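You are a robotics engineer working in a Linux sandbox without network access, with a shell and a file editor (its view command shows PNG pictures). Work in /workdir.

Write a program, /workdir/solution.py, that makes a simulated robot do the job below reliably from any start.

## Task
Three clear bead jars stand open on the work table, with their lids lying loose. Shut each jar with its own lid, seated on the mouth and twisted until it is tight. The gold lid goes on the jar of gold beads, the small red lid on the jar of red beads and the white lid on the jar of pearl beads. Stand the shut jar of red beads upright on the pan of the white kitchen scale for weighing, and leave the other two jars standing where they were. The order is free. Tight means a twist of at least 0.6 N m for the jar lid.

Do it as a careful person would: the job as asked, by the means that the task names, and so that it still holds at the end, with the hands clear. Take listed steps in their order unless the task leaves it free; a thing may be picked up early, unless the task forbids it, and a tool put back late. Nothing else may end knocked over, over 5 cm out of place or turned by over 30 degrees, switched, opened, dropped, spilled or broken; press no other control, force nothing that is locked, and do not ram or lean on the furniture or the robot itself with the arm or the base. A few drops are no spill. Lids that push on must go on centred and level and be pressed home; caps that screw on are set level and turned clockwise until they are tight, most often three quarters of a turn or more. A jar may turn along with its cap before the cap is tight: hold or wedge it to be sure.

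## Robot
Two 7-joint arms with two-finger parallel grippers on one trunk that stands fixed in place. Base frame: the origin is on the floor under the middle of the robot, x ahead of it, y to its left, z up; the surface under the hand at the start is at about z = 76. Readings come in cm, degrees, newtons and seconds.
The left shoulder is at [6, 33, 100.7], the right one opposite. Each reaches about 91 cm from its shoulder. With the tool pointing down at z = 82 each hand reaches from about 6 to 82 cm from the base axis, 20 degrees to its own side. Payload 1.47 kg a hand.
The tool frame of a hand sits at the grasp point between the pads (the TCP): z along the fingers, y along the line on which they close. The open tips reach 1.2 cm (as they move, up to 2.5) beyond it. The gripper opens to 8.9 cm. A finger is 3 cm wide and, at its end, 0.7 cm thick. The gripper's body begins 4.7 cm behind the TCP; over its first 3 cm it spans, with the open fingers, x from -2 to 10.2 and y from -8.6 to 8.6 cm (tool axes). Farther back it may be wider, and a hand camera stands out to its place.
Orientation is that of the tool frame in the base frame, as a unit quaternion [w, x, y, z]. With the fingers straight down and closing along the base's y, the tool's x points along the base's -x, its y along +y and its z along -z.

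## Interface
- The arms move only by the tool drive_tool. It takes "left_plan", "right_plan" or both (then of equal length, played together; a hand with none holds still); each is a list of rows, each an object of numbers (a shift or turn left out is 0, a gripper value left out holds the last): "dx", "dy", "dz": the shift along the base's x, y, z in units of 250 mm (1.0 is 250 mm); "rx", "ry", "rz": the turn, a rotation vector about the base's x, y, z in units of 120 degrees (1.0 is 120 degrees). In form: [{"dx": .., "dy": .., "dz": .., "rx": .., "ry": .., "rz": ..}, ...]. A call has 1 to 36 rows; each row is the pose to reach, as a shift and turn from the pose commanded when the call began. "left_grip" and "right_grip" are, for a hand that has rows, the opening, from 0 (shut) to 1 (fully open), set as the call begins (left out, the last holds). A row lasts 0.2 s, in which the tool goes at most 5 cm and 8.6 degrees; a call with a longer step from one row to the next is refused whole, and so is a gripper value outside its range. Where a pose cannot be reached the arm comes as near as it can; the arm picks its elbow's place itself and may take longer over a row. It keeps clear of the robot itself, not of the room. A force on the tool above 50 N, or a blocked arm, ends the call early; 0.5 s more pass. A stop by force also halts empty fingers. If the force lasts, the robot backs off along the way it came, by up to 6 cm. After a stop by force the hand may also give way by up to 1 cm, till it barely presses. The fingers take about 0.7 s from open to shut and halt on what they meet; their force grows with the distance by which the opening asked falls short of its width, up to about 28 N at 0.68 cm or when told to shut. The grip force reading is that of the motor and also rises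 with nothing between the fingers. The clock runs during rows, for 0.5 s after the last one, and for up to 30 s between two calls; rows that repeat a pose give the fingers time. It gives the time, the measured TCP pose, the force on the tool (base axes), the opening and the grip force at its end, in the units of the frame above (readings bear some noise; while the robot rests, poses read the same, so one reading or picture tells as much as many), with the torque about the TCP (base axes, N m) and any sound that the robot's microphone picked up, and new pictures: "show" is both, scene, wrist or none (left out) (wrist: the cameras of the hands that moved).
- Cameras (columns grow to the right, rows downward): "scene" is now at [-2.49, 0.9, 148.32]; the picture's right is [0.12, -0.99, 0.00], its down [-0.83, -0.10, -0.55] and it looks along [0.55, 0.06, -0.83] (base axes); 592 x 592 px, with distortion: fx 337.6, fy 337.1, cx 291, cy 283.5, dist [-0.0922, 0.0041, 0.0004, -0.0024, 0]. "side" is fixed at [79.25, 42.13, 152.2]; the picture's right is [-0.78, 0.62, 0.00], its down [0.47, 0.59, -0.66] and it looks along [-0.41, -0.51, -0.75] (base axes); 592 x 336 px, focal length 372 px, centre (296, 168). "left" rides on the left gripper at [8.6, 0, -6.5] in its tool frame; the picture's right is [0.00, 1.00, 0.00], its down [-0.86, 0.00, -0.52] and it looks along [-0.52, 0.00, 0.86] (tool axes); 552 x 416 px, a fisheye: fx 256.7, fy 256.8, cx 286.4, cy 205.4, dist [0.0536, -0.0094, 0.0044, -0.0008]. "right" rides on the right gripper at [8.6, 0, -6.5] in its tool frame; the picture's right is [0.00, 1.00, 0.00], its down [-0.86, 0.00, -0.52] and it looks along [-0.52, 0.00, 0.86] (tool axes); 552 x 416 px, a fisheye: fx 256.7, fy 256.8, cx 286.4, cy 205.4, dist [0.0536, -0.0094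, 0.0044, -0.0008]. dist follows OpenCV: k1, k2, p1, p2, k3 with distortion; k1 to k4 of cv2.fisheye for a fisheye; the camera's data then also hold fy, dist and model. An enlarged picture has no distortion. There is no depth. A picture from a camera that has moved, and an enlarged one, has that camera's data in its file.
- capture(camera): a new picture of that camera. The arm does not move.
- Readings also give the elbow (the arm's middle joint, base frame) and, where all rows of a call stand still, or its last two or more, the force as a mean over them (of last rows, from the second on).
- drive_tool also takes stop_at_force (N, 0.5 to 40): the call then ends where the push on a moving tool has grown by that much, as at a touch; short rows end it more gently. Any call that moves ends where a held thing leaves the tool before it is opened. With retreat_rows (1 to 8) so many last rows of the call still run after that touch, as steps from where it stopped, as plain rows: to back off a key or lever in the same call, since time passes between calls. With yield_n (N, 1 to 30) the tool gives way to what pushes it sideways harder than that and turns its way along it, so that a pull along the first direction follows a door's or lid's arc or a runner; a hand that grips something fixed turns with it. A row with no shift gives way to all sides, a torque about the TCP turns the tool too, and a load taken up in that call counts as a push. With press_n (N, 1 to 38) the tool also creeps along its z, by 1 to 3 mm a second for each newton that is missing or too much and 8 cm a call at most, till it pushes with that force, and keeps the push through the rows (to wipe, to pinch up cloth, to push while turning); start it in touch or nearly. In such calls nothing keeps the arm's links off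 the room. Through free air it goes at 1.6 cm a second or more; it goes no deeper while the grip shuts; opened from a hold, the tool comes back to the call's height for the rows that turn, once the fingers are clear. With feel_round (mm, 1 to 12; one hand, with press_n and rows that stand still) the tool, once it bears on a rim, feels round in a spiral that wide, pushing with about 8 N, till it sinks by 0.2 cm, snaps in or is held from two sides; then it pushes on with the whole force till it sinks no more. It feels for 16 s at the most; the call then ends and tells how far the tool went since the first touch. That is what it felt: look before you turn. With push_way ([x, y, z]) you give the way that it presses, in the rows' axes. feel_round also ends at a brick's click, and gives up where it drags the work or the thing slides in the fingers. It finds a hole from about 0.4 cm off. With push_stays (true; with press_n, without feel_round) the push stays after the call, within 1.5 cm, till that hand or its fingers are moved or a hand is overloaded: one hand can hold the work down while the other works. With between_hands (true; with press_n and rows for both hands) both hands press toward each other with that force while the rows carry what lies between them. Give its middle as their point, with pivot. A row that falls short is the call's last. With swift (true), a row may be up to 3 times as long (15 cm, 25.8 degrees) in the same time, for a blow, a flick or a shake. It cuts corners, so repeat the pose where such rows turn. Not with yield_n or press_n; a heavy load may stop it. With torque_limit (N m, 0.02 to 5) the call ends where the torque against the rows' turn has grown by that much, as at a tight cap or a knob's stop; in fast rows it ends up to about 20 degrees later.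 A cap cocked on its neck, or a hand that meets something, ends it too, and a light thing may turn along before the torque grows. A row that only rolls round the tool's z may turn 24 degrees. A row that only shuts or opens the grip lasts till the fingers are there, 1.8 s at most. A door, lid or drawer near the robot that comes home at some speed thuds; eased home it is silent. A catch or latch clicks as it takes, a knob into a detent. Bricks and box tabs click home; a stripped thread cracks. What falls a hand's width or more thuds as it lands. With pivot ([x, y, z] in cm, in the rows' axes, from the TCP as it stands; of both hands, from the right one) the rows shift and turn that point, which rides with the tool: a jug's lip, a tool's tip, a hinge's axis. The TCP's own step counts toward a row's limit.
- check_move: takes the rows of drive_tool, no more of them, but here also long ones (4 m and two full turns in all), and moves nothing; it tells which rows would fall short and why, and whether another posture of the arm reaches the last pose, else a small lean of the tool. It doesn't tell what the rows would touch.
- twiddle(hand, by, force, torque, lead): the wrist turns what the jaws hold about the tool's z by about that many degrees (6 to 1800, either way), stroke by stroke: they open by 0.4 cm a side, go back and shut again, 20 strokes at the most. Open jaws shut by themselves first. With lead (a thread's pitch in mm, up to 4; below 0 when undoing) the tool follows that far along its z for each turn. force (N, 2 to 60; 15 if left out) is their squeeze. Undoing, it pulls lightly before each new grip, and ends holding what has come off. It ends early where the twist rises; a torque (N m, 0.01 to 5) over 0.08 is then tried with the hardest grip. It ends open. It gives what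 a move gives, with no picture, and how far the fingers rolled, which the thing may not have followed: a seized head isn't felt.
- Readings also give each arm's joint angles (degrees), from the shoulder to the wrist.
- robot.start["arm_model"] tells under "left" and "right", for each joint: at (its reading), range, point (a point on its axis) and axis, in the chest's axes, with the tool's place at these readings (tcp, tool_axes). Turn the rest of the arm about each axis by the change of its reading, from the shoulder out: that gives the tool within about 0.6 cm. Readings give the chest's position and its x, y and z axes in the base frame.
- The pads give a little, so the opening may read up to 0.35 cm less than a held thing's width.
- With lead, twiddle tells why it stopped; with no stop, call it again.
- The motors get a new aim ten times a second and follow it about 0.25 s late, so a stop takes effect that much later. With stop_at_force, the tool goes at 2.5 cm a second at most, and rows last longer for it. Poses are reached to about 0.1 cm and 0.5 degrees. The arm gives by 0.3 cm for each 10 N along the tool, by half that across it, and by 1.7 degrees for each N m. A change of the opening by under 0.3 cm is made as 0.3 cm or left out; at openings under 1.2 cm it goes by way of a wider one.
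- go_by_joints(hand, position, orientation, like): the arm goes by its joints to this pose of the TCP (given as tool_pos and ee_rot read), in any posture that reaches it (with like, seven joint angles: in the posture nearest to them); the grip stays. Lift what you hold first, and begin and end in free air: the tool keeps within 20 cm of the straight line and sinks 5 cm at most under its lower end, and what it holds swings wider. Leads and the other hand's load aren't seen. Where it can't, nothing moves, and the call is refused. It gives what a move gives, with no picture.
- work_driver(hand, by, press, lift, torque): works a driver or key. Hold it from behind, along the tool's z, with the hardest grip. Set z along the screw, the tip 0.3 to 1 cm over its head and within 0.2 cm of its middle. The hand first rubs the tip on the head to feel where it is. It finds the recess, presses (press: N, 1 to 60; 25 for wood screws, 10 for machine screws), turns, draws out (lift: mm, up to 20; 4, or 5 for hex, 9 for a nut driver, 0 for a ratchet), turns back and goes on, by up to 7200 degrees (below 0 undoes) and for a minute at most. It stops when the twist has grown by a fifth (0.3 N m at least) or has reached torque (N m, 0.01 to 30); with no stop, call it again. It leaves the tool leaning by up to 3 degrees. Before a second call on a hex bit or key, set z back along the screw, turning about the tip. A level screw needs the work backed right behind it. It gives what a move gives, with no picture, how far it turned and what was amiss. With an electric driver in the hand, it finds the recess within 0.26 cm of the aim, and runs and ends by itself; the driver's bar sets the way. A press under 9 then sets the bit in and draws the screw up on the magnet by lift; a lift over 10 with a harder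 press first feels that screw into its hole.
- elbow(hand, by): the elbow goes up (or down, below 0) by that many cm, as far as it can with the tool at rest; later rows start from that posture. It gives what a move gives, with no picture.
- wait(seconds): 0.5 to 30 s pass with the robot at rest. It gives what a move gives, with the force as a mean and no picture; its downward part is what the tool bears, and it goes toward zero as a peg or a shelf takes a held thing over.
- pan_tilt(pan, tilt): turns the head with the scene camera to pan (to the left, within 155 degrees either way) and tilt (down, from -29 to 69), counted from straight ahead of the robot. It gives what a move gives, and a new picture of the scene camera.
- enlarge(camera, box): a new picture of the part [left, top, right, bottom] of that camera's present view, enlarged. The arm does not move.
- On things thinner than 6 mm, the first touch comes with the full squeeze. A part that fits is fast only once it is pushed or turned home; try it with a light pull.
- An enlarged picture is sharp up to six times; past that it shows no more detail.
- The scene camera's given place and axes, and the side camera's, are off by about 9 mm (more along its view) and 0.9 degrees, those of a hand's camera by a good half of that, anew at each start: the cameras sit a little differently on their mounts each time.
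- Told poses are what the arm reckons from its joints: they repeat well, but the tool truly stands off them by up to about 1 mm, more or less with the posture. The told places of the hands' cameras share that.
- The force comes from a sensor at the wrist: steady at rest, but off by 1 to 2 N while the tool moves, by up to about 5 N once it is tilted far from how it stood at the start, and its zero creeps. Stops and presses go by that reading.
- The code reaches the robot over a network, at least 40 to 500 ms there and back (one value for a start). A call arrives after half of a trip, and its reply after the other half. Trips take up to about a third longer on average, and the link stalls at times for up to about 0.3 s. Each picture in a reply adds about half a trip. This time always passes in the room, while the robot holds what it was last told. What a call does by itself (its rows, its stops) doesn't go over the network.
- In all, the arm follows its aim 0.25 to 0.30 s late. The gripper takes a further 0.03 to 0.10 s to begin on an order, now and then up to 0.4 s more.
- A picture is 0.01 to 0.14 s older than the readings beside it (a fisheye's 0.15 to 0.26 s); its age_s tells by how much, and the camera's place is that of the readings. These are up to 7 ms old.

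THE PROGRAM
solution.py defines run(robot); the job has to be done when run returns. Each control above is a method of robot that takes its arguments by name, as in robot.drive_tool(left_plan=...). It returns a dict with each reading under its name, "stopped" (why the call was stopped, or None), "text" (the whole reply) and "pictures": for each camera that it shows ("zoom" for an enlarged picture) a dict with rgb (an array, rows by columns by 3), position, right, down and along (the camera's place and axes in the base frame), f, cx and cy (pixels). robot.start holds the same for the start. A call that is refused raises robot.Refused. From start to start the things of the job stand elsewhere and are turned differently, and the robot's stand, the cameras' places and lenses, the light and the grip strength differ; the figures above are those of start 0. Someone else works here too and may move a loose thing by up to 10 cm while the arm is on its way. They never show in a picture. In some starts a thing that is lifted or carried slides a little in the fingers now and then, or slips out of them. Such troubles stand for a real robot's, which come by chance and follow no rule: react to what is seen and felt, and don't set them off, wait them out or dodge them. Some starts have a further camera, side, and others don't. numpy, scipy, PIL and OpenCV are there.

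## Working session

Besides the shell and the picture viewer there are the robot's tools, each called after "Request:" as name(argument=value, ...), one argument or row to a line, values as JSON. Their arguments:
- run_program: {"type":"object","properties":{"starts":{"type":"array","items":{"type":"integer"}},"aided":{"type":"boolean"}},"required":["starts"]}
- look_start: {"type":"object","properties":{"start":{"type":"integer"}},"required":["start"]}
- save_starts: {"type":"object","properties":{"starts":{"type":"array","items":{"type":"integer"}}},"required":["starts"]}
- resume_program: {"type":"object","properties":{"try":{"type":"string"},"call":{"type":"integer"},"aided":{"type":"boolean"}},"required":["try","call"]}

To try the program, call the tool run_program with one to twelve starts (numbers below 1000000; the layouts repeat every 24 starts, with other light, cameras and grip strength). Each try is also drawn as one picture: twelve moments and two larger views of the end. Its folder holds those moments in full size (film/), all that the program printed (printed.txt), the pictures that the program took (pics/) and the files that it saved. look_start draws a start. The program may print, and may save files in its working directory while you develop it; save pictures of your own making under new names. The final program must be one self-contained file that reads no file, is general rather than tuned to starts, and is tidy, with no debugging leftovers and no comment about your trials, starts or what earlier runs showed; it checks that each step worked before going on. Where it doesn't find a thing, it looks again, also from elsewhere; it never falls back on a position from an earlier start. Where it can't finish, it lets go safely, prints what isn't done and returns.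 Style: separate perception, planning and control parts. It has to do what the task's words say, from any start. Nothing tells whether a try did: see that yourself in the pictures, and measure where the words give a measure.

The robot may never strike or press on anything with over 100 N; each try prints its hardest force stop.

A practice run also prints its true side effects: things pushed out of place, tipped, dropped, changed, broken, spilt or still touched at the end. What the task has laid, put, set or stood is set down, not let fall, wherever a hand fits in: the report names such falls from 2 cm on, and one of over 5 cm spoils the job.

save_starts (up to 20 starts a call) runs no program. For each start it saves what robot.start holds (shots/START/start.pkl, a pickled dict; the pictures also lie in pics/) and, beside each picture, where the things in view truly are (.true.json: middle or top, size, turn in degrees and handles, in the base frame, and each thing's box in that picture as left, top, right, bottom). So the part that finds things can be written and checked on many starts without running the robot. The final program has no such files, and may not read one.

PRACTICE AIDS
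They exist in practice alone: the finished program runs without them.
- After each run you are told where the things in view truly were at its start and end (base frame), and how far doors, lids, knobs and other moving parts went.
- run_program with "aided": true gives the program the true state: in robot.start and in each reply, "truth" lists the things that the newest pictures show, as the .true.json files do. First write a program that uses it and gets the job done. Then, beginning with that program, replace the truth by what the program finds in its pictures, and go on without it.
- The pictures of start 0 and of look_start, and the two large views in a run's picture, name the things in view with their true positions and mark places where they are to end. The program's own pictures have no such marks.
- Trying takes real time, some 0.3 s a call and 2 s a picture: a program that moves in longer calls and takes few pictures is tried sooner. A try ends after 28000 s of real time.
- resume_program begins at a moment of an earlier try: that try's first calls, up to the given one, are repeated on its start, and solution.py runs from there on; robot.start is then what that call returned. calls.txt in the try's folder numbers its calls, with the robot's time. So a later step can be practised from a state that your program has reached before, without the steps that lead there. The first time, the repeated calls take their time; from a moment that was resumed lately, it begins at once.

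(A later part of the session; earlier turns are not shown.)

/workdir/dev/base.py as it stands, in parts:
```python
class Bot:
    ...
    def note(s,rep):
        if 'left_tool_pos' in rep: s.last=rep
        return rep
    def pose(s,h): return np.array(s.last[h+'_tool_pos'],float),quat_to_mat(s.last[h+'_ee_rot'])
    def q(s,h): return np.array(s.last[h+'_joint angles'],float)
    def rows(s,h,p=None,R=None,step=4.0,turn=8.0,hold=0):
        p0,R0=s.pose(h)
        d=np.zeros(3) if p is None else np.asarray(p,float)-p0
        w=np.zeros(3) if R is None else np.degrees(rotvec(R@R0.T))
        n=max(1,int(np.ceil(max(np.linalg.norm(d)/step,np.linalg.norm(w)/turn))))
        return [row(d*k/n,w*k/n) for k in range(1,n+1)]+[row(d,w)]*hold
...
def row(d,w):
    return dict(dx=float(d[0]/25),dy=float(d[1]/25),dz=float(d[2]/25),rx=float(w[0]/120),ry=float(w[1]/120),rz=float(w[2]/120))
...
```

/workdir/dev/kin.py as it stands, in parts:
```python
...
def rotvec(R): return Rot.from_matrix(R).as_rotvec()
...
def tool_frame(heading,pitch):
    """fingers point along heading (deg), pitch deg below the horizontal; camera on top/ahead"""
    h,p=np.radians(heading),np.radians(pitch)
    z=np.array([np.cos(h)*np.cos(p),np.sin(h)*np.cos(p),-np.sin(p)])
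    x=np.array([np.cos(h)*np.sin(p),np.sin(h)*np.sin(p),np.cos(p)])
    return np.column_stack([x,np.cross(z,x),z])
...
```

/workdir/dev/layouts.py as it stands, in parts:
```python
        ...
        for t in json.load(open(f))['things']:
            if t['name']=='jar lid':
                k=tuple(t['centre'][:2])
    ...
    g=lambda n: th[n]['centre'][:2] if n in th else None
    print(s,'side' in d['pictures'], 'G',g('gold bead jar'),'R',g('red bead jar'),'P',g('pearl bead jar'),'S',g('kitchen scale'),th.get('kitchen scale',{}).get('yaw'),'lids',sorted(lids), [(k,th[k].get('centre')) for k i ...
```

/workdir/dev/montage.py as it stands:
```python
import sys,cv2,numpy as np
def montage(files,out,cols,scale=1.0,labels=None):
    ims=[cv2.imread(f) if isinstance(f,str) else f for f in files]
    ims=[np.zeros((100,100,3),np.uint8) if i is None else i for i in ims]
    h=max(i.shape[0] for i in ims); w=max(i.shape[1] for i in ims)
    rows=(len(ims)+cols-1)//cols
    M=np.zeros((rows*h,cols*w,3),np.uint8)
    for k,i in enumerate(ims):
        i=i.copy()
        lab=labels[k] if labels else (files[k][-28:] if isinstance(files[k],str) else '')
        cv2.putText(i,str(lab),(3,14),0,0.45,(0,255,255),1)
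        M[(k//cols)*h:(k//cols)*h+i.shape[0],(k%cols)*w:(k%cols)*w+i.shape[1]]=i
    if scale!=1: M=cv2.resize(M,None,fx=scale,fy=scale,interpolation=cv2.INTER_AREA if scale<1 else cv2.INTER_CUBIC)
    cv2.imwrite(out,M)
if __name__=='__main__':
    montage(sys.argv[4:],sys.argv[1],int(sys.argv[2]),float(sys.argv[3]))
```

```bash
cd /workdir/runs/010_start2; cut -c1-230 printed.txt | sed "s/'pearl bead jar'/J/; s/'jar lid'/L/; s/, 0, \[76.0, 84.8\]//"
```

```text
start t 38.8 [58.24, 9.19, 86.74] az 89.8 F [0.1, -0.2, 0.4] T [-0.02, 0.02, 0.0] w 4.54 ff 27.5 | stopped in row 2 (left hand): it sank and bears again, or is held from two sides; the commanded pose is now the measured one []
[(J, [58.2, 9.0, 80.4], 128.0), (L, [58.2, 9.1, 84.8], -90.0, 0, [84.1, 85.5])]
push t 40.1 [58.25, 9.17, 86.74] az 89.8 F [-0.3, 0.1, 2.2] T [0.0, 0.03, 0.0] w 4.54 ff 28.1 |  []
turn t 42.5 [58.29, 9.14, 86.69] az 45.0 F [-0.4, -0.1, 2.6] T [0.0, 0.02, 0.03] w 4.54 ff 27.7 |  []
      [58.25, 8.04, 80.42] [-0.12, 0.0, -0.19] [-0.8, 0.7, 0.9]
[(J, [58.2, 9.0, 80.4], 128.0), (L, [58.2, 9.1, 84.8], -135.0, 0, [84.1, 85.4])]
 back t 46.6 [58.21, 9.19, 86.63] az 115.4 F [0.2, 0.0, 0.0] T [0.02, 0.02, -0.01] w 5.51 ff 0.0 |  []
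 back t 47.5 [58.33, 9.14, 86.71] az 114.7 F [0.1, 0.0, -0.1] T [-0.01, 0.02, 0.0] w 5.51 ff 0.0 |  []
 shut t 49.5 [58.24, 9.19, 86.72] az 114.7 F [-0.7, -1.3, 0.0] T [-0.04, 0.03, 0.0] w 4.54 ff 28.4 |  []
turn t 52.0 [58.27, 9.15, 86.65] az 69.6 F [-0.1, -0.4, -0.1] T [-0.03, 0.01, 0.02] w 4.54 ff 27.8 |  []
      [58.25, 8.06, 80.42] [-0.16, -0.03, -0.19] [-0.8, 1.3, 0.7]
[(J, [58.2, 9.1, 80.4], 128.0), (L, [58.2, 9.1, 84.7], -180.0, 0, [84.0, 85.4])]
 back t 55.5 [58.23, 9.2, 86.68] az 115.1 F [-0.2, 0.2, -0.1] T [-0.02, -0.01, 0.01] w 5.54 ff 0.1 |  []
 back t 56.5 [58.26, 9.21, 86.71] az 115.1 F [0.0, 0.2, 0.0] T [-0.02, 0.01, -0.01] w 5.54 ff 0.0 |  []
 shut t 58.4 [58.23, 9.18, 86.72] az 115.1 F [-0.2, 0.2, 0.2] T [-0.02, 0.05, -0.01] w 4.57 ff 27.7 |  []
turn t 60.9 [58.26, 9.19, 86.67] az 70.2 F [0.5, 0.2, 0.0] T [-0.05, 0.0, 0.02] w 4.57 ff 27.3 |  []
      [58.24, 8.05, 80.42] [-0.13, -0.04, -0.16] [-1.3, 0.3, 0.7]
[(J, [58.2, 9.0, 80.4], 128.0), (L, [58.2, 9.1, 84.7], 136.0, 0, [84.0, 85.3])]
 back t 64.3 [58.24, 9.25, 86.59] az 115.0 F [0.2, 0.2, 0.3] T [-0.02, 0.03, -0.01] w 5.54 ff 0.0 |  []
 back t 65.2 [58.23, 9.1, 86.61] az 114.7 F [0.1, 0.3, 0.0] T [-0.04, 0.03, -0.01] w 5.54 ff 0.1 |  []
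 shut t 67.0 [58.24, 9.11, 86.6] az 114.7 F [0.0, 0.2, 0.1] T [-0.01, 0.0, -0.01] w 4.54 ff 27.6 |  []
turn t 69.5 [58.3, 9.13, 86.55] az 70.0 F [-0.4, 0.1, -0.1] T [-0.01, -0.08, 0.02] w 4.54 ff 27.4 |  []
      [58.25, 8.04, 80.42] [-0.09, 0.05, -0.22] [-1.1, 0.6, 0.6]
[(J, [58.2, 9.0, 80.4], 128.0), (L, [58.2, 9.1, 84.6], 91.0, 0, [83.9, 85.3])]
 back t 73.0 [58.2, 9.2, 86.56] az 114.7 F [-0.2, 0.1, 0.1] T [-0.01, -0.02, 0.0] w 5.51 ff 0.1 |  []
 back t 73.9 [58.21, 9.19, 86.57] az 114.8 F [0.0, 0.4, -0.1] T [-0.05, 0.0, -0.01] w 5.51 ff 0.0 |  []
 shut t 75.7 [58.22, 9.21, 86.56] az 114.8 F [0.1, 0.3, 0.0] T [-0.04, 0.0, -0.01] w 4.54 ff 27.5 |  []
turn t 78.2 [58.25, 9.2, 86.53] az 70.1 F [1.1, 0.2, 0.1] T [-0.06, -0.08, 0.03] w 4.54 ff 27.5 |  []
      [58.23, 8.04, 80.42] [-0.14, -0.02, -0.24] [-2.5, 0.6, 1.1]
[(J, [58.2, 9.0, 80.4], 128.0), (L, [58.2, 9.1, 84.6], 46.0, 0, [83.9, 85.2])]
 back t 81.7 [58.23, 9.12, 86.57] az 115.2 F [0.0, 0.1, 0.0] T [-0.01, 0.01, 0.0] w 5.47 ff 0.0 |  []
 back t 82.6 [58.29, 9.26, 86.56] az 114.7 F [0.2, 0.2, 0.0] T [-0.02, 0.04, -0.01] w 5.47 ff 0.1 |  []
 shut t 84.4 [58.24, 9.22, 86.58] az 114.7 F [-0.7, 0.2, 0.1] T [-0.02, 0.05, 0.0] w 4.54 ff 28.1 |  []
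turn t 86.5 [58.27, 9.23, 86.55] az 85.8 F [-0.7, 0.4, -0.2] T [-0.02, 0.03, -0.23] w 4.54 ff 27.7 | stopped in row 7 (left hand): the torque grew by the amount asked; the commanded pose is now the measured one []
      [58.23, 8.05, 80.42] [-0.13, -0.01, 0.03] [-0.6, 0.4, 0.6]
[(J, [58.2, 9.0, 80.4], 128.0), (L, [58.2, 9.1, 84.5], 17.0, 0, [83.9, 85.2])]
 back t 89.8 [58.29, 9.19, 86.56] az 125.0 F [0.0, 0.4, 0.1] T [-0.06, 0.01, 0.0] w 5.54 ff 0.0 |  []
 back t 90.7 [58.15, 9.16, 86.51] az 124.8 F [0.2, 0.3, 0.0] T [-0.02, 0.03, -0.01] w 5.54 ff 0.1 |  []
 shut t 92.2 [58.21, 9.15, 86.55] az 125.4 F [0.6, 0.4, 0.1] T [-0.04, 0.02, 0.0] w 4.54 ff 27.7 |  []
inch t 93.7 [58.19, 9.17, 86.54] az 121.8 F [2.2, 0.1, -0.1] T [-0.04, -0.03, 0.31] w 4.54 ff 27.8 |  []
      [58.23, 8.07, 80.42] [-0.16, -0.12, -0.44] [-3.1, 1.0, 1.0] [(J, [58.2, 9.1, 80.4], 127.0), (L, [58.2, 9.1, 84.5], 13.0, 0, [83.9, 85.2])]
inch t 95.2 [58.23, 9.15, 86.54] az 117.6 F [1.5, -0.1, 0.0] T [-0.04, 0.02, 0.37] w 4.54 ff 27.3 |  []
      [58.26, 8.05, 80.42] [-0.18, -0.1, -0.48] [-2.3, 1.0, 1.1] [(J, [58.2, 9.0, 80.4], 127.0), (L, [58.3, 9.1, 84.5], 9.0, 0, [83.9, 85.2])]
inch t 96.6 [58.22, 9.14, 86.53] az 114.1 F [1.7, -0.2, 0.2] T [-0.11, -0.01, 0.45] w 4.54 ff 27.8 |  []
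      [58.25, 8.05, 80.41] [-0.08, -0.15, -0.61] [-2.9, 0.9, 0.6] [(J, [58.2, 9.0, 80.4], 127.0), (L, [58.2, 9.1, 84.5], 5.0, 0, [83.9, 85.2])]
inch t 98.1 [58.2, 9.18, 86.53] az 110.4 F [2.6, -0.4, 0.2] T [-0.03, -0.01, 0.47] w 4.54 ff 27.7 |  []
      [58.23, 8.07, 80.42] [-0.16, -0.16, -0.62] [-3.6, 1.2, 1.1] [(J, [58.2, 9.1, 80.4], 127.0), (L, [58.2, 9.1, 84.5], 2.0, 0, [83.8, 85.2])]
inch t 99.6 [58.22, 9.17, 86.53] az 106.5 F [2.7, -0.6, 0.0] T [-0.05, -0.02, 0.81] w 4.54 ff 27.7 |  []
      [58.25, 8.06, 80.42] [-0.17, -0.19, -0.96] [-3.4, 1.3, 1.6] [(J, [58.2, 9.1, 80.4], 126.0), (L, [58.2, 9.1, 84.5], -2.0, 0, [83.8, 85.2])]
inch t 101.1 [58.25, 9.23, 86.54] az 102.7 F [1.8, 0.3, 0.1] T [-0.02, -0.01, 0.92] w 4.54 ff 27.6 |  []
      [58.27, 8.01, 80.41] [-0.07, -0.15, -1.09] [-3.4, 0.7, 1.5] [(J, [58.3, 9.0, 80.4], 126.0), (L, [58.3, 9.0, 84.5], -2.0, 0, [83.8, 85.2])]
inch t 102.6 [58.26, 9.28, 86.54] az 99.2 F [2.2, 1.6, 0.0] T [0.01, -0.08, 1.07] w 4.54 ff 26.9 |  []
      [58.27, 7.96, 80.43] [-0.03, -0.13, -1.24] [-3.4, -0.7, 1.7] [(J, [58.3, 9.0, 80.4], 125.0), (L, [58.3, 9.0, 84.5], -3.0, 0, [83.8, 85.2])]
inch t 104.1 [58.2, 9.19, 86.55] az 94.8 F [2.5, 0.7, 0.1] T [0.01, 0.06, 0.83] w 4.46 ff 26.8 |  []
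      [58.22, 8.05, 80.44] [-0.13, -0.2, -0.96] [-3.6, -0.3, 1.3] [(J, [58.2, 8.9, 80.4], 122.0), (L, [58.2, 8.8, 84.5], -6.0, 0, [83.8, 85.2])]
inch t 105.6 [58.22, 9.12, 86.52] az 90.4 F [2.2, -1.5, 0.0] T [-0.05, 0.02, 0.78] w 4.46 ff 27.0 |  []
      [58.22, 8.14, 80.43] [-0.24, -0.17, -0.92] [-3.2, 1.9, 1.0] [(J, [58.2, 8.8, 80.4], 118.0), (L, [58.2, 8.7, 84.5], -11.0, 0, [83.8, 85.2])]
inch t 107.1 [58.25, 9.17, 86.52] az 87.1 F [2.6, -1.2, 0.0] T [-0.04, -0.01, 1.06] w 4.46 ff 26.9 |  []
      [58.23, 8.11, 80.42] [-0.17, -0.15, -1.18] [-3.3, 1.9, 1.3] [(J, [58.2, 8.8, 80.4], 114.0), (L, [58.2, 8.8, 84.5], -14.0, 0, [83.8, 85.2])]
inch t 108.5 [58.28, 9.29, 86.53] az 82.5 F [2.8, 0.3, -0.1] T [0.0, 0.01, 0.83] w 4.46 ff 26.6 |  []
      [58.25, 8.05, 80.42] [-0.14, -0.17, -0.94] [-3.8, 0.6, 1.3] [(J, [58.2, 8.9, 80.4], 110.0), (L, [58.2, 8.9, 84.5], -18.0, 0, [83.8, 85.2])]
inch t 110.0 [58.33, 9.31, 86.54] az 78.2 F [3.2, 1.4, -0.1] T [0.07, -0.05, 0.58] w 4.46 ff 26.3 |  []
      [58.24, 7.97, 80.41] [-0.14, -0.13, -0.72] [-4.5, -0.9, 1.3] [(J, [58.2, 9.0, 80.4], 105.0), (L, [58.2, 9.0, 84.5], -23.0, 0, [83.8, 85.2])]
inch t 111.5 [58.33, 9.29, 86.54] az 74.8 F [3.0, 0.1, -0.1] T [0.02, -0.03, 0.99] w 4.46 ff 26.6 |  []
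      [58.22, 8.03, 80.43] [-0.22, -0.17, -1.09] [-3.8, 0.9, 1.5] [(J, [58.2, 9.0, 80.4], 102.0), (L, [58.2, 8.9, 84.5], -26.0, 0, [83.8, 85.2])]
inch t 113.0 [58.31, 9.26, 86.55] az 71.6 F [4.5, -0.3, 0.0] T [0.02, -0.04, 1.25] w 4.46 ff 26.8 |  []
      [58.2, 8.06, 80.44] [-0.24, -0.29, -1.37] [-5.4, 0.9, 1.6] [(J, [58.2, 8.9, 80.4], 100.0, 1, [76.0, 84.9]), (L, [58.2, 8.9, 84.5], -28.0, 1, [83.8, 85.2])]
inch t 114.5 [58.34, 9.19, 86.59] az 67.6 F [5.0, -1.1, 0.0] T [0.07, 0.01, 1.32] w 4.54 ff 27.5 |  []
      [58.19, 8.12, 80.43] [-0.32, -0.32, -1.45] [-5.8, 1.3, 2.1] [(J, [58.2, 8.9, 80.4], 98.0, 1, [76.0, 84.9]), (L, [58.2, 8.8, 84.5], -31.0, 1, [83.8, 85.2])]
inch t 116.0 [58.37, 9.3, 86.55] az 63.1 F [5.3, -0.5, 0.1] T [0.02, 0.06, 1.06] w 4.54 ff 27.9 |  []
      [58.14, 8.12, 80.44] [-0.2, -0.38, -1.19] [-6.1, 0.5, 2.2] [(J, [58.1, 8.8, 80.5], 98.0, 2, [76.0, 84.9]), (L, [58.1, 8.7, 84.5], -31.0, 2, [83.8, 85.3])]
inch t 117.5 [58.44, 9.38, 86.57] az 59.0 F [6.1, 0.4, -0.1] T [0.06, 0.02, 0.92] w 4.57 ff 28.2 |  []
      [58.11, 8.12, 80.43] [-0.14, -0.42, -1.01] [-6.8, -0.1, 2.3] [(J, [58.1, 8.8, 80.5], 98.0, 2, [76.0, 85.0]), (L, [58.0, 8.7, 84.6], -31.0, 2, [83.8, 85.3])]
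inch t 119.0 [58.5, 9.43, 86.58] az 54.9 F [6.7, 1.0, -0.1] T [0.09, 0.04, 0.88] w 4.54 ff 27.8 |  []
      [58.06, 8.13, 80.43] [-0.2, -0.42, -0.97] [-7.9, -0.6, 3.1] [(J, [58.0, 8.8, 80.5], 97.0, 2, [75.9, 85.0]), (L, [58.0, 8.7, 84.6], -31.0, 2, [83.8, 85.3])]
[(J, [58.0, 8.8, 80.5], 97.0, 2, [75.9, 85.0]), (L, [58.0, 8.7, 84.6], -31.0, 2, [83.8, 85.3])]
```

```bash
cd /workdir; cat > dev/e9.py <<'E'

SH={'left':np.array([6,33.]),'right':np.array([6,-33.])}
def cur5(b,h):
    p,R=b.pose(h); y=R[:,1]; head=np.degrees(np.arctan2(-y[0],y[1]))+180
    hd=np.array([np.cos(np.radians(head)),np.sin(np.radians(head)),0])
    pitch=np.degrees(np.arctan2(-R[2,2],R[:,2]@hd))
    return unwrap(h,np.r_[p,head,pitch])
def unwrap(h,P):
    P=np.array(P,float); d=P[:2]-SH[h]; rho=np.degrees(np.arctan2(d[1],d[0]))
    P[3]=rho+(P[3]-rho+180)%360-180; return P
def go(b,goals,grip=None,show=None):
    A={h:cur5(b,h) for h in goals}; B={h:unwrap(h,goals[h]) for h in goals}
    n=max(int(np.ceil(max(np.linalg.norm(B[h][:3]-A[h][:3])/4.5,np.linalg.norm(B[h][3:]-A[h][3:])/8.0,1))) for h in goals)
    for s in range(0,n,34):
        kw={}
        for h in goals:
            p0,R0=b.pose(h); rows=[]
            for k in range(s+1,min(n,s+34)+1):
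                P=A[h]+(B[h]-A[h])*k/n
                rows.append(row(P[:3]-p0,np.degrees(rotvec(tool_frame(P[3],P[4])@R0.T))))
            kw[h+'_plan']=rows+[rows[-1]]
            if grip is not None: kw[h+'_grip']=grip
        if show and s+34>=n: kw['show']=show
        r=b.note(robot_.drive_tool(**kw))
    return r
def run(robot):
    global robot_; robot_=robot
    import json
    np.set_printoptions(suppress=True,precision=2)
    b=Bot(robot); log=[]
    def rec(tag,r):
        print(tag,r['t'],cur5(b,'left'),b.q('left'),cur5(b,'right'),b.q('right'),r['stopped'])
        log.append({k:v for k,v in r.items() if k not in('pictures','text')})
    rec('start',robot.start)
    r=go(b,{'left':[38,46,106,-120,90],'right':[38,-46,106,120,90]},grip=0.1); rec('aside',r)
    r=robot.pan_tilt(pan=0,tilt=48); rec('scene',r)
    robot.enlarge(camera='scene',box=[130,180,330,380]); robot.enlarge(camera='scene',box=[270,180,470,380])
    r=go(b,{'left':[52,20,102,-170,90],'right':[52,-20,102,170,90]},show='wrist'); rec('L1',r)
    r=go(b,{'left':[60,20,102,-70,90],'right':[60,-20,102,70,90]},show='wrist'); rec('L2',r)
    r=go(b,{'left':[60,16,102,100,90],'right':[60,-16,102,-100,90]},show='wrist'); rec('L3',r)
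    json.dump(log,open('log.json','w'),default=lambda o:o.tolist())
E
cat dev/kin.py dev/base.py dev/e9.py > solution.py
```

```text
(no output)
```

Request:
run_program(
  starts=[8,3],
  aided=true,
)

```text
start 8: the program ran to its end; ended at 18 s after 7 calls; force stops 0; side effects: none; picture: runs/011_start8/film.png
truly, at the start (base frame, cm): gold bead jar middle [79.6, 17.9, 80.4], turned 149.0 degrees; red bead jar middle [60.2, -1.4, 80.4], turned 101.0 degrees; pearl bead jar middle [48.5, -1.0, 80.4], turned 83.0 degrees; kitchen scale pan top [50.8, -22.0, 77.8], turned -90.0 degrees; jar lid middle [46.0, 19.0, 76.6], turned -90.0 degrees; jar lid middle [57.0, 31.0, 76.6], turned -90.0 degrees; kitchen scale tare button middle [42.3, -26.2, 77.9], slid to -0.0 (shut 0.0, open 0.2); kitchen scale middle [49.0, -22.0, 76.9], turned -90.0 degrees; jar lid middle [67.0, -16.0, 76.6], turned -90.0 degrees
truly, at the end (base frame, cm): gold bead jar middle [79.6, 17.9, 80.4], turned 149.0 degrees; red bead jar middle [60.2, -1.4, 80.4], turned 101.0 degrees; pearl bead jar middle [48.5, -1.0, 80.4], turned 83.0 degrees; kitchen scale pan top [50.8, -22.0, 77.8], turned -90.0 degrees; jar lid middle [67.0, -16.0, 76.6], turned -90.0 degrees; kitchen scale middle [49.0, -22.0, 76.9], turned -90.0 degrees; threaded needle middle [66.5, -25.0, 76.0], turned -82.0 degrees; jar lid middle [46.0, 19.0, 76.6], turned -90.0 degrees; jar lid middle [57.0, 31.0, 76.6], turned -90.0 degrees; front tripod leg middle [88.2, 18.4, 91.9], turned to -0.0 degrees (shut -1.0, open 16.0); front leg section middle [86.4, 18.3, 86.7], slid to -0.0 (shut 0.0, open 15.0); upper front lock middle [84.2, 18.2, 83.1], turned to -0.0 degrees (shut 0.0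, open 80.0); front leg foot section middle [85.7, 18.2, 84.6], slid to -0.0 (shut 0.0, open 15.0); kitchen scale tare button middle [42.3, -26.2, 77.9], slid to -0.0 (shut 0.0, open 0.2); tassel floss middle [74.7, -4.9, 76.2]; tassel floss middle [74.7, -4.7, 76.3]
truly, parts that move: kitchen scale tare button slides from 0 (shut) to 2 (open) mm: -0 at the start, -0 to -0 on the way, -0 at the end; upper front lock turns from 0 (shut) to 80 (open) degrees: -0 at the start, -0 to -0 on the way, -0 at the end; front tripod leg turns from -1 (shut) to 16 (open) degrees: -0 at the start, -0 to -0 on the way, -0 at the end; front leg section slides from 0 (shut) to 150 (open) mm: -0 at the start, -0 to -0 on the way, -0 at the end; front leg foot section slides from 0 (shut) to 150 (open) mm: -0 at the start, -0 to -0 on the way, -0 at the end; lower front lock turns from 0 (shut) to 80 (open) degrees: -0 at the start, -0 to -0 on the way, -0 at the end
start 0.0 [  40.92   21.58  104.78 -180.     90.  ] [  77.6  -34.5  -45.5  123.9  -24.1   82.5 -139.1] [ 37.91  -9.9  107.13 180.    90.  ] [  53.6  -17.1  -15.   116.6   -4.5   80.1 -140. ] None
aside 2.7 [  37.99   46.01  105.99 -120.1    90.1 ] [  45.2  -44.8  -46.2  124.7  -30.7   89.8 -111.3] [ 38.   -46.04 105.99 120.1   89.79] [  24.   -33.4  -34.8  125.8  -18.3   83.1 -124. ] None
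scene 3.9 [  37.99   46.01  105.99 -120.1    90.1 ] [  45.2  -44.8  -46.2  124.7  -30.7   89.8 -111.3] [ 38.   -46.04 105.99 120.1   89.79] [  24.   -33.4  -34.8  125.8  -18.3   83.1 -124. ] None
L1 7.7 [  51.94   19.98  101.96 -170.02   89.77] [  95.2    0.2  -79.5  108.2    0.3   71.9 -154.4] [ 51.98 -19.98 101.95 170.02  90.  ] [  46.     0.   -30.2  108.3    0.    71.8 -154.1] None
L2 12.1 [ 60.02  20.07 102.11 -70.05  90.06] [ 67.7  36.3 -76.2  86.3  35.3  85.2 -79.1] [ 60.   -19.96 102.06  70.05  90.03] [ 45.6  19.  -38.9  88.2  12.2  77.1 -64.5] None
L3 17.6 [ 60.07  15.96 101.97 100.23  89.9 ] [ 70.2  58.5 -96.8  80.8  59.3 100.7  84.7] [  59.99  -16.    101.96 -100.23   90.16] [ 66.2  32.5 -67.1  84.4  30.1  82.7  98.8] None

start 3: the program ran to its end; ended at 22 s after 8 calls; force stops 0; side effects: none; picture: runs/011_start3/film.png
truly, at the start (base frame, cm): gold bead jar middle [72.7, 25.0, 80.4], turned -126.0 degrees; red bead jar middle [61.5, -4.7, 80.4], turned -121.0 degrees; pearl bead jar middle [58.7, 12.2, 80.4], turned -68.0 degrees; kitchen scale pan top [45.8, -22.0, 77.8], turned -90.0 degrees; kitchen scale middle [44.0, -22.0, 76.9], turned -90.0 degrees; kitchen scale tare button middle [37.3, -26.2, 77.9], slid to -0.0 (shut 0.0, open 0.2); jar lid middle [62.0, -16.0, 76.6], turned -90.0 degrees; needle stand middle [68.0, -32.0, 78.1], turned -90.0 degrees; jar lid middle [41.0, 19.0, 76.6], turned -90.0 degrees; teal floss reel middle [64.0, 50.5, 78.6], turned -90.0 degrees; teal tassel middle [75.1, -2.2, 76.6], turned 11.0 degrees
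truly, at the end (base frame, cm): gold bead jar middle [72.7, 25.0, 80.4], turned -126.0 degrees; red bead jar middle [61.5, -4.7, 80.4], turned -121.0 degrees; pearl bead jar middle [58.7, 12.2, 80.4], turned -68.0 degrees; kitchen scale pan top [45.8, -22.0, 77.8], turned -90.0 degrees; jar lid middle [62.0, -16.0, 76.6], turned -90.0 degrees; front tripod leg middle [83.2, 18.4, 91.9], turned to -0.0 degrees (shut -1.0, open 16.0); front leg section middle [81.4, 18.3, 86.7], slid to -0.0 (shut 0.0, open 15.0); upper front lock middle [79.2, 18.2, 83.1], turned to -0.0 degrees (shut 0.0, open 80.0); front leg foot section middle [80.7, 18.2, 84.6], slid to -0.0 (shut 0.0, open 15.0); threaded needle middle [61.5, -25.0, 76.0], turned -82.0 degrees; lower front lock middle [78.4, 18.2, 80.5], turned to -0.0 degrees (shut 0.0, open 80.0); tripod middle [88.5, 18.5, 95.1], turned -90.0 degrees; pan head middle [88.8, 18.5, 108.3], turned to -0.0 degrees (shut 0.0, open 90.0); tassel floss middle [70.2, -5.3, 76.3]; tassel floss middle [70.0, -5.0, 76.3]; tassel floss middle [69.7, -4.9, 76.2]
truly, parts that move: kitchen scale tare button slides from 0 (shut) to 2 (open) mm: -0 at the start, -0 to -0 on the way, -0 at the end; winder spindle turns from 0 (shut) to 360 (open) degrees: 0 at the start, 0 to 0 on the way, 0 at the end; front tripod leg turns from -1 (shut) to 16 (open) degrees: -0 at the start, -0 to -0 on the way, -0 at the end; front leg section slides from 0 (shut) to 150 (open) mm: -0 at the start, -0 to -0 on the way, -0 at the end; upper front lock turns from 0 (shut) to 80 (open) degrees: -0 at the start, -0 to -0 on the way, -0 at the end; front leg foot section slides from 0 (shut) to 150 (open) mm: -0 at the start, -0 to -0 on the way, -0 at the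 end; lower front lock turns from 0 (shut) to 80 (open) degrees: -0 at the start, -0 to -0 on the way, -0 at the end; pan head turns from 0 (shut) to 90 (open) degrees: -0 at the start, -0 to -0 on the way, -0 at the end
start 0.0 [ 32.04  63.43 103.11 180.    89.89] [-29.7 -15.9 -17.5 121.9  -4.9  73.4 134.9] [ 44.8  -11.48 105.23 180.    90.  ] [  37.1   -7.    -7.6  110.5   -1.    76.5 -150.2] None
aside 9.2 [  38.05   46.01  106.   -120.     90.06] [  35.2  -38.2  -41.4  125.2  -24.4   85.9 -117.6] [ 38.01 -46.01 106.01 120.    90.06] [  11.1  -29.5  -25.6  126.2  -12.6   81.1 -129.6] None
scene 10.4 [  38.05   46.01  106.   -120.     90.06] [  35.2  -38.2  -41.4  125.2  -24.4   85.9 -117.6] [ 38.01 -46.01 106.01 120.    90.06] [  11.1  -29.5  -25.6  126.2  -12.6   81.1 -129.6] None
L1 13.0 [  51.98   19.9   102.02 -169.9    89.8 ] [  62.2    0.3  -46.4  107.8    0.1   72.2 -154. ] [ 51.99 -19.93 102.   169.9   90.23] [  31.3   -0.1  -15.4  108.3   -0.1   71.6 -154. ] None
L2 16.5 [ 59.95  20.08 102.01 -70.05  90.04] [ 59.2  23.9 -57.2  88.6  20.2  78.3 -69.8] [ 60.05 -20.05 102.    70.05  90.12] [ 30.4  16.5 -20.1  88.3   5.7  76.4 -60.4] None
L3 21.7 [ 60.05  15.96 101.97  99.98  89.76] [ 71.1  46.6 -84.8  82.5  46.3  91.3  90.1] [ 59.96 -15.97 102.04 -99.98  89.5 ] [ 51.3  22.7 -42.6  84.8  15.   78.8 107.9] None
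```

```bash
cd /workdir/runs; ls; ls 011*/ 011*/pics; cat 01[12]*/printed.txt; cd 011*/pics;  python3 ../../../dev/montage.py /tmp/m.png 3 1.0 $(ls *.png | grep -v ^000 | head -9)
```

```text
003_start0
004_start0
005_start0
006_start2
007_start2
008_start2
009_start2
010_start2
011_start3
011_start8
011_start3/:
calls.txt
film
film.png
log.json
pics
printed.txt
solution.py

011_start3/pics:
000_left.json
000_left.png
000_right.json
000_right.png
000_scene.json
000_scene.png
000_side.json
000_side.png
004_scene.json
004_scene.png
005_zoom.json
005_zoom.png
006_zoom.json
006_zoom.png
007_left.json
007_left.png
007_right.json
007_right.png
008_left.json
008_left.png
008_right.json
008_right.png
010_left.json
010_left.png
010_right.json
010_right.png

011_start8/:
calls.txt
film
film.png
log.json
pics
printed.txt
solution.py

011_start8/pics:
000_left.json
000_left.png
000_right.json
000_right.png
000_scene.json
000_scene.png
000_side.json
000_side.png
002_scene.json
002_scene.png
003_zoom.json
003_zoom.png
004_zoom.json
004_zoom.png
005_left.json
005_left.png
005_right.json
005_right.png
006_left.json
006_left.png
006_right.json
006_right.png
008_left.json
008_left.png
008_right.json
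008_right.png
start 0.0 [ 32.04  63.43 103.11 180.    89.89] [-29.7 -15.9 -17.5 121.9  -4.9  73.4 134.9] [ 44.8  -11.48 105.23 180.    90.  ] [  37.1   -7.    -7.6  110.5   -1.    76.5 -150.2] None
aside 9.2 [  38.05   46.01  106.   -120.     90.06] [  35.2  -38.2  -41.4  125.2  -24.4   85.9 -117.6] [ 38.01 -46.01 106.01 120.    90.06] [  11.1  -29.5  -25.6  126.2  -12.6   81.1 -129.6] None
scene 10.4 [  38.05   46.01  106.   -120.     90.06] [  35.2  -38.2  -41.4  125.2  -24.4   85.9 -117.6] [ 38.01 -46.01 106.01 120.    90.06] [  11.1  -29.5  -25.6  126.2  -12.6   81.1 -129.6] None
L1 13.0 [  51.98   19.9   102.02 -169.9    89.8 ] [  62.2    0.3  -46.4  107.8    0.1   72.2 -154. ] [ 51.99 -19.93 102.   169.9   90.23] [  31.3   -0.1  -15.4  108.3   -0.1   71.6 -154. ] None
L2 16.5 [ 59.95  20.08 102.01 -70.05  90.04] [ 59.2  23.9 -57.2  88.6  20.2  78.3 -69.8] [ 60.05 -20.05 102.    70.05  90.12] [ 30.4  16.5 -20.1  88.3   5.7  76.4 -60.4] None
L3 21.7 [ 60.05  15.96 101.97  99.98  89.76] [ 71.1  46.6 -84.8  82.5  46.3  91.3  90.1] [ 59.96 -15.97 102.04 -99.98  89.5 ] [ 51.3  22.7 -42.6  84.8  15.   78.8 107.9] None
start 0.0 [  40.92   21.58  104.78 -180.     90.  ] [  77.6  -34.5  -45.5  123.9  -24.1   82.5 -139.1] [ 37.91  -9.9  107.13 180.    90.  ] [  53.6  -17.1  -15.   116.6   -4.5   80.1 -140. ] None
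aside 2.7 [  37.99   46.01  105.99 -120.1    90.1 ] [  45.2  -44.8  -46.2  124.7  -30.7   89.8 -111.3] [ 38.   -46.04 105.99 120.1   89.79] [  24.   -33.4  -34.8  125.8  -18.3   83.1 -124. ] None
scene 3.9 [  37.99   46.01  105.99 -120.1    90.1 ] [  45.2  -44.8  -46.2  124.7  -30.7   89.8 -111.3] [ 38.   -46.04 105.99 120.1   89.79] [  24.   -33.4  -34.8  125.8  -18.3   83.1 -124. ] None
L1 7.7 [  51.94   19.98  101.96 -170.02   89.77] [  95.2    0.2  -79.5  108.2    0.3   71.9 -154.4] [ 51.98 -19.98 101.95 170.02  90.  ] [  46.     0.   -30.2  108.3    0.    71.8 -154.1] None
L2 12.1 [ 60.02  20.07 102.11 -70.05  90.06] [ 67.7  36.3 -76.2  86.3  35.3  85.2 -79.1] [ 60.   -19.96 102.06  70.05  90.03] [ 45.6  19.  -38.9  88.2  12.2  77.1 -64.5] None
L3 17.6 [ 60.07  15.96 101.97 100.23  89.9 ] [ 70.2  58.5 -96.8  80.8  59.3 100.7  84.7] [  59.99  -16.    101.96 -100.23   90.16] [ 66.2  32.5 -67.1  84.4  30.1  82.7  98.8] Nonebash: cd: too many arguments
ls: cannot access '*.png': No such file or directory
python3.13: can't open file '/workdir/runs/../../../dev/montage.py': [Errno 2] No such file or directory
```

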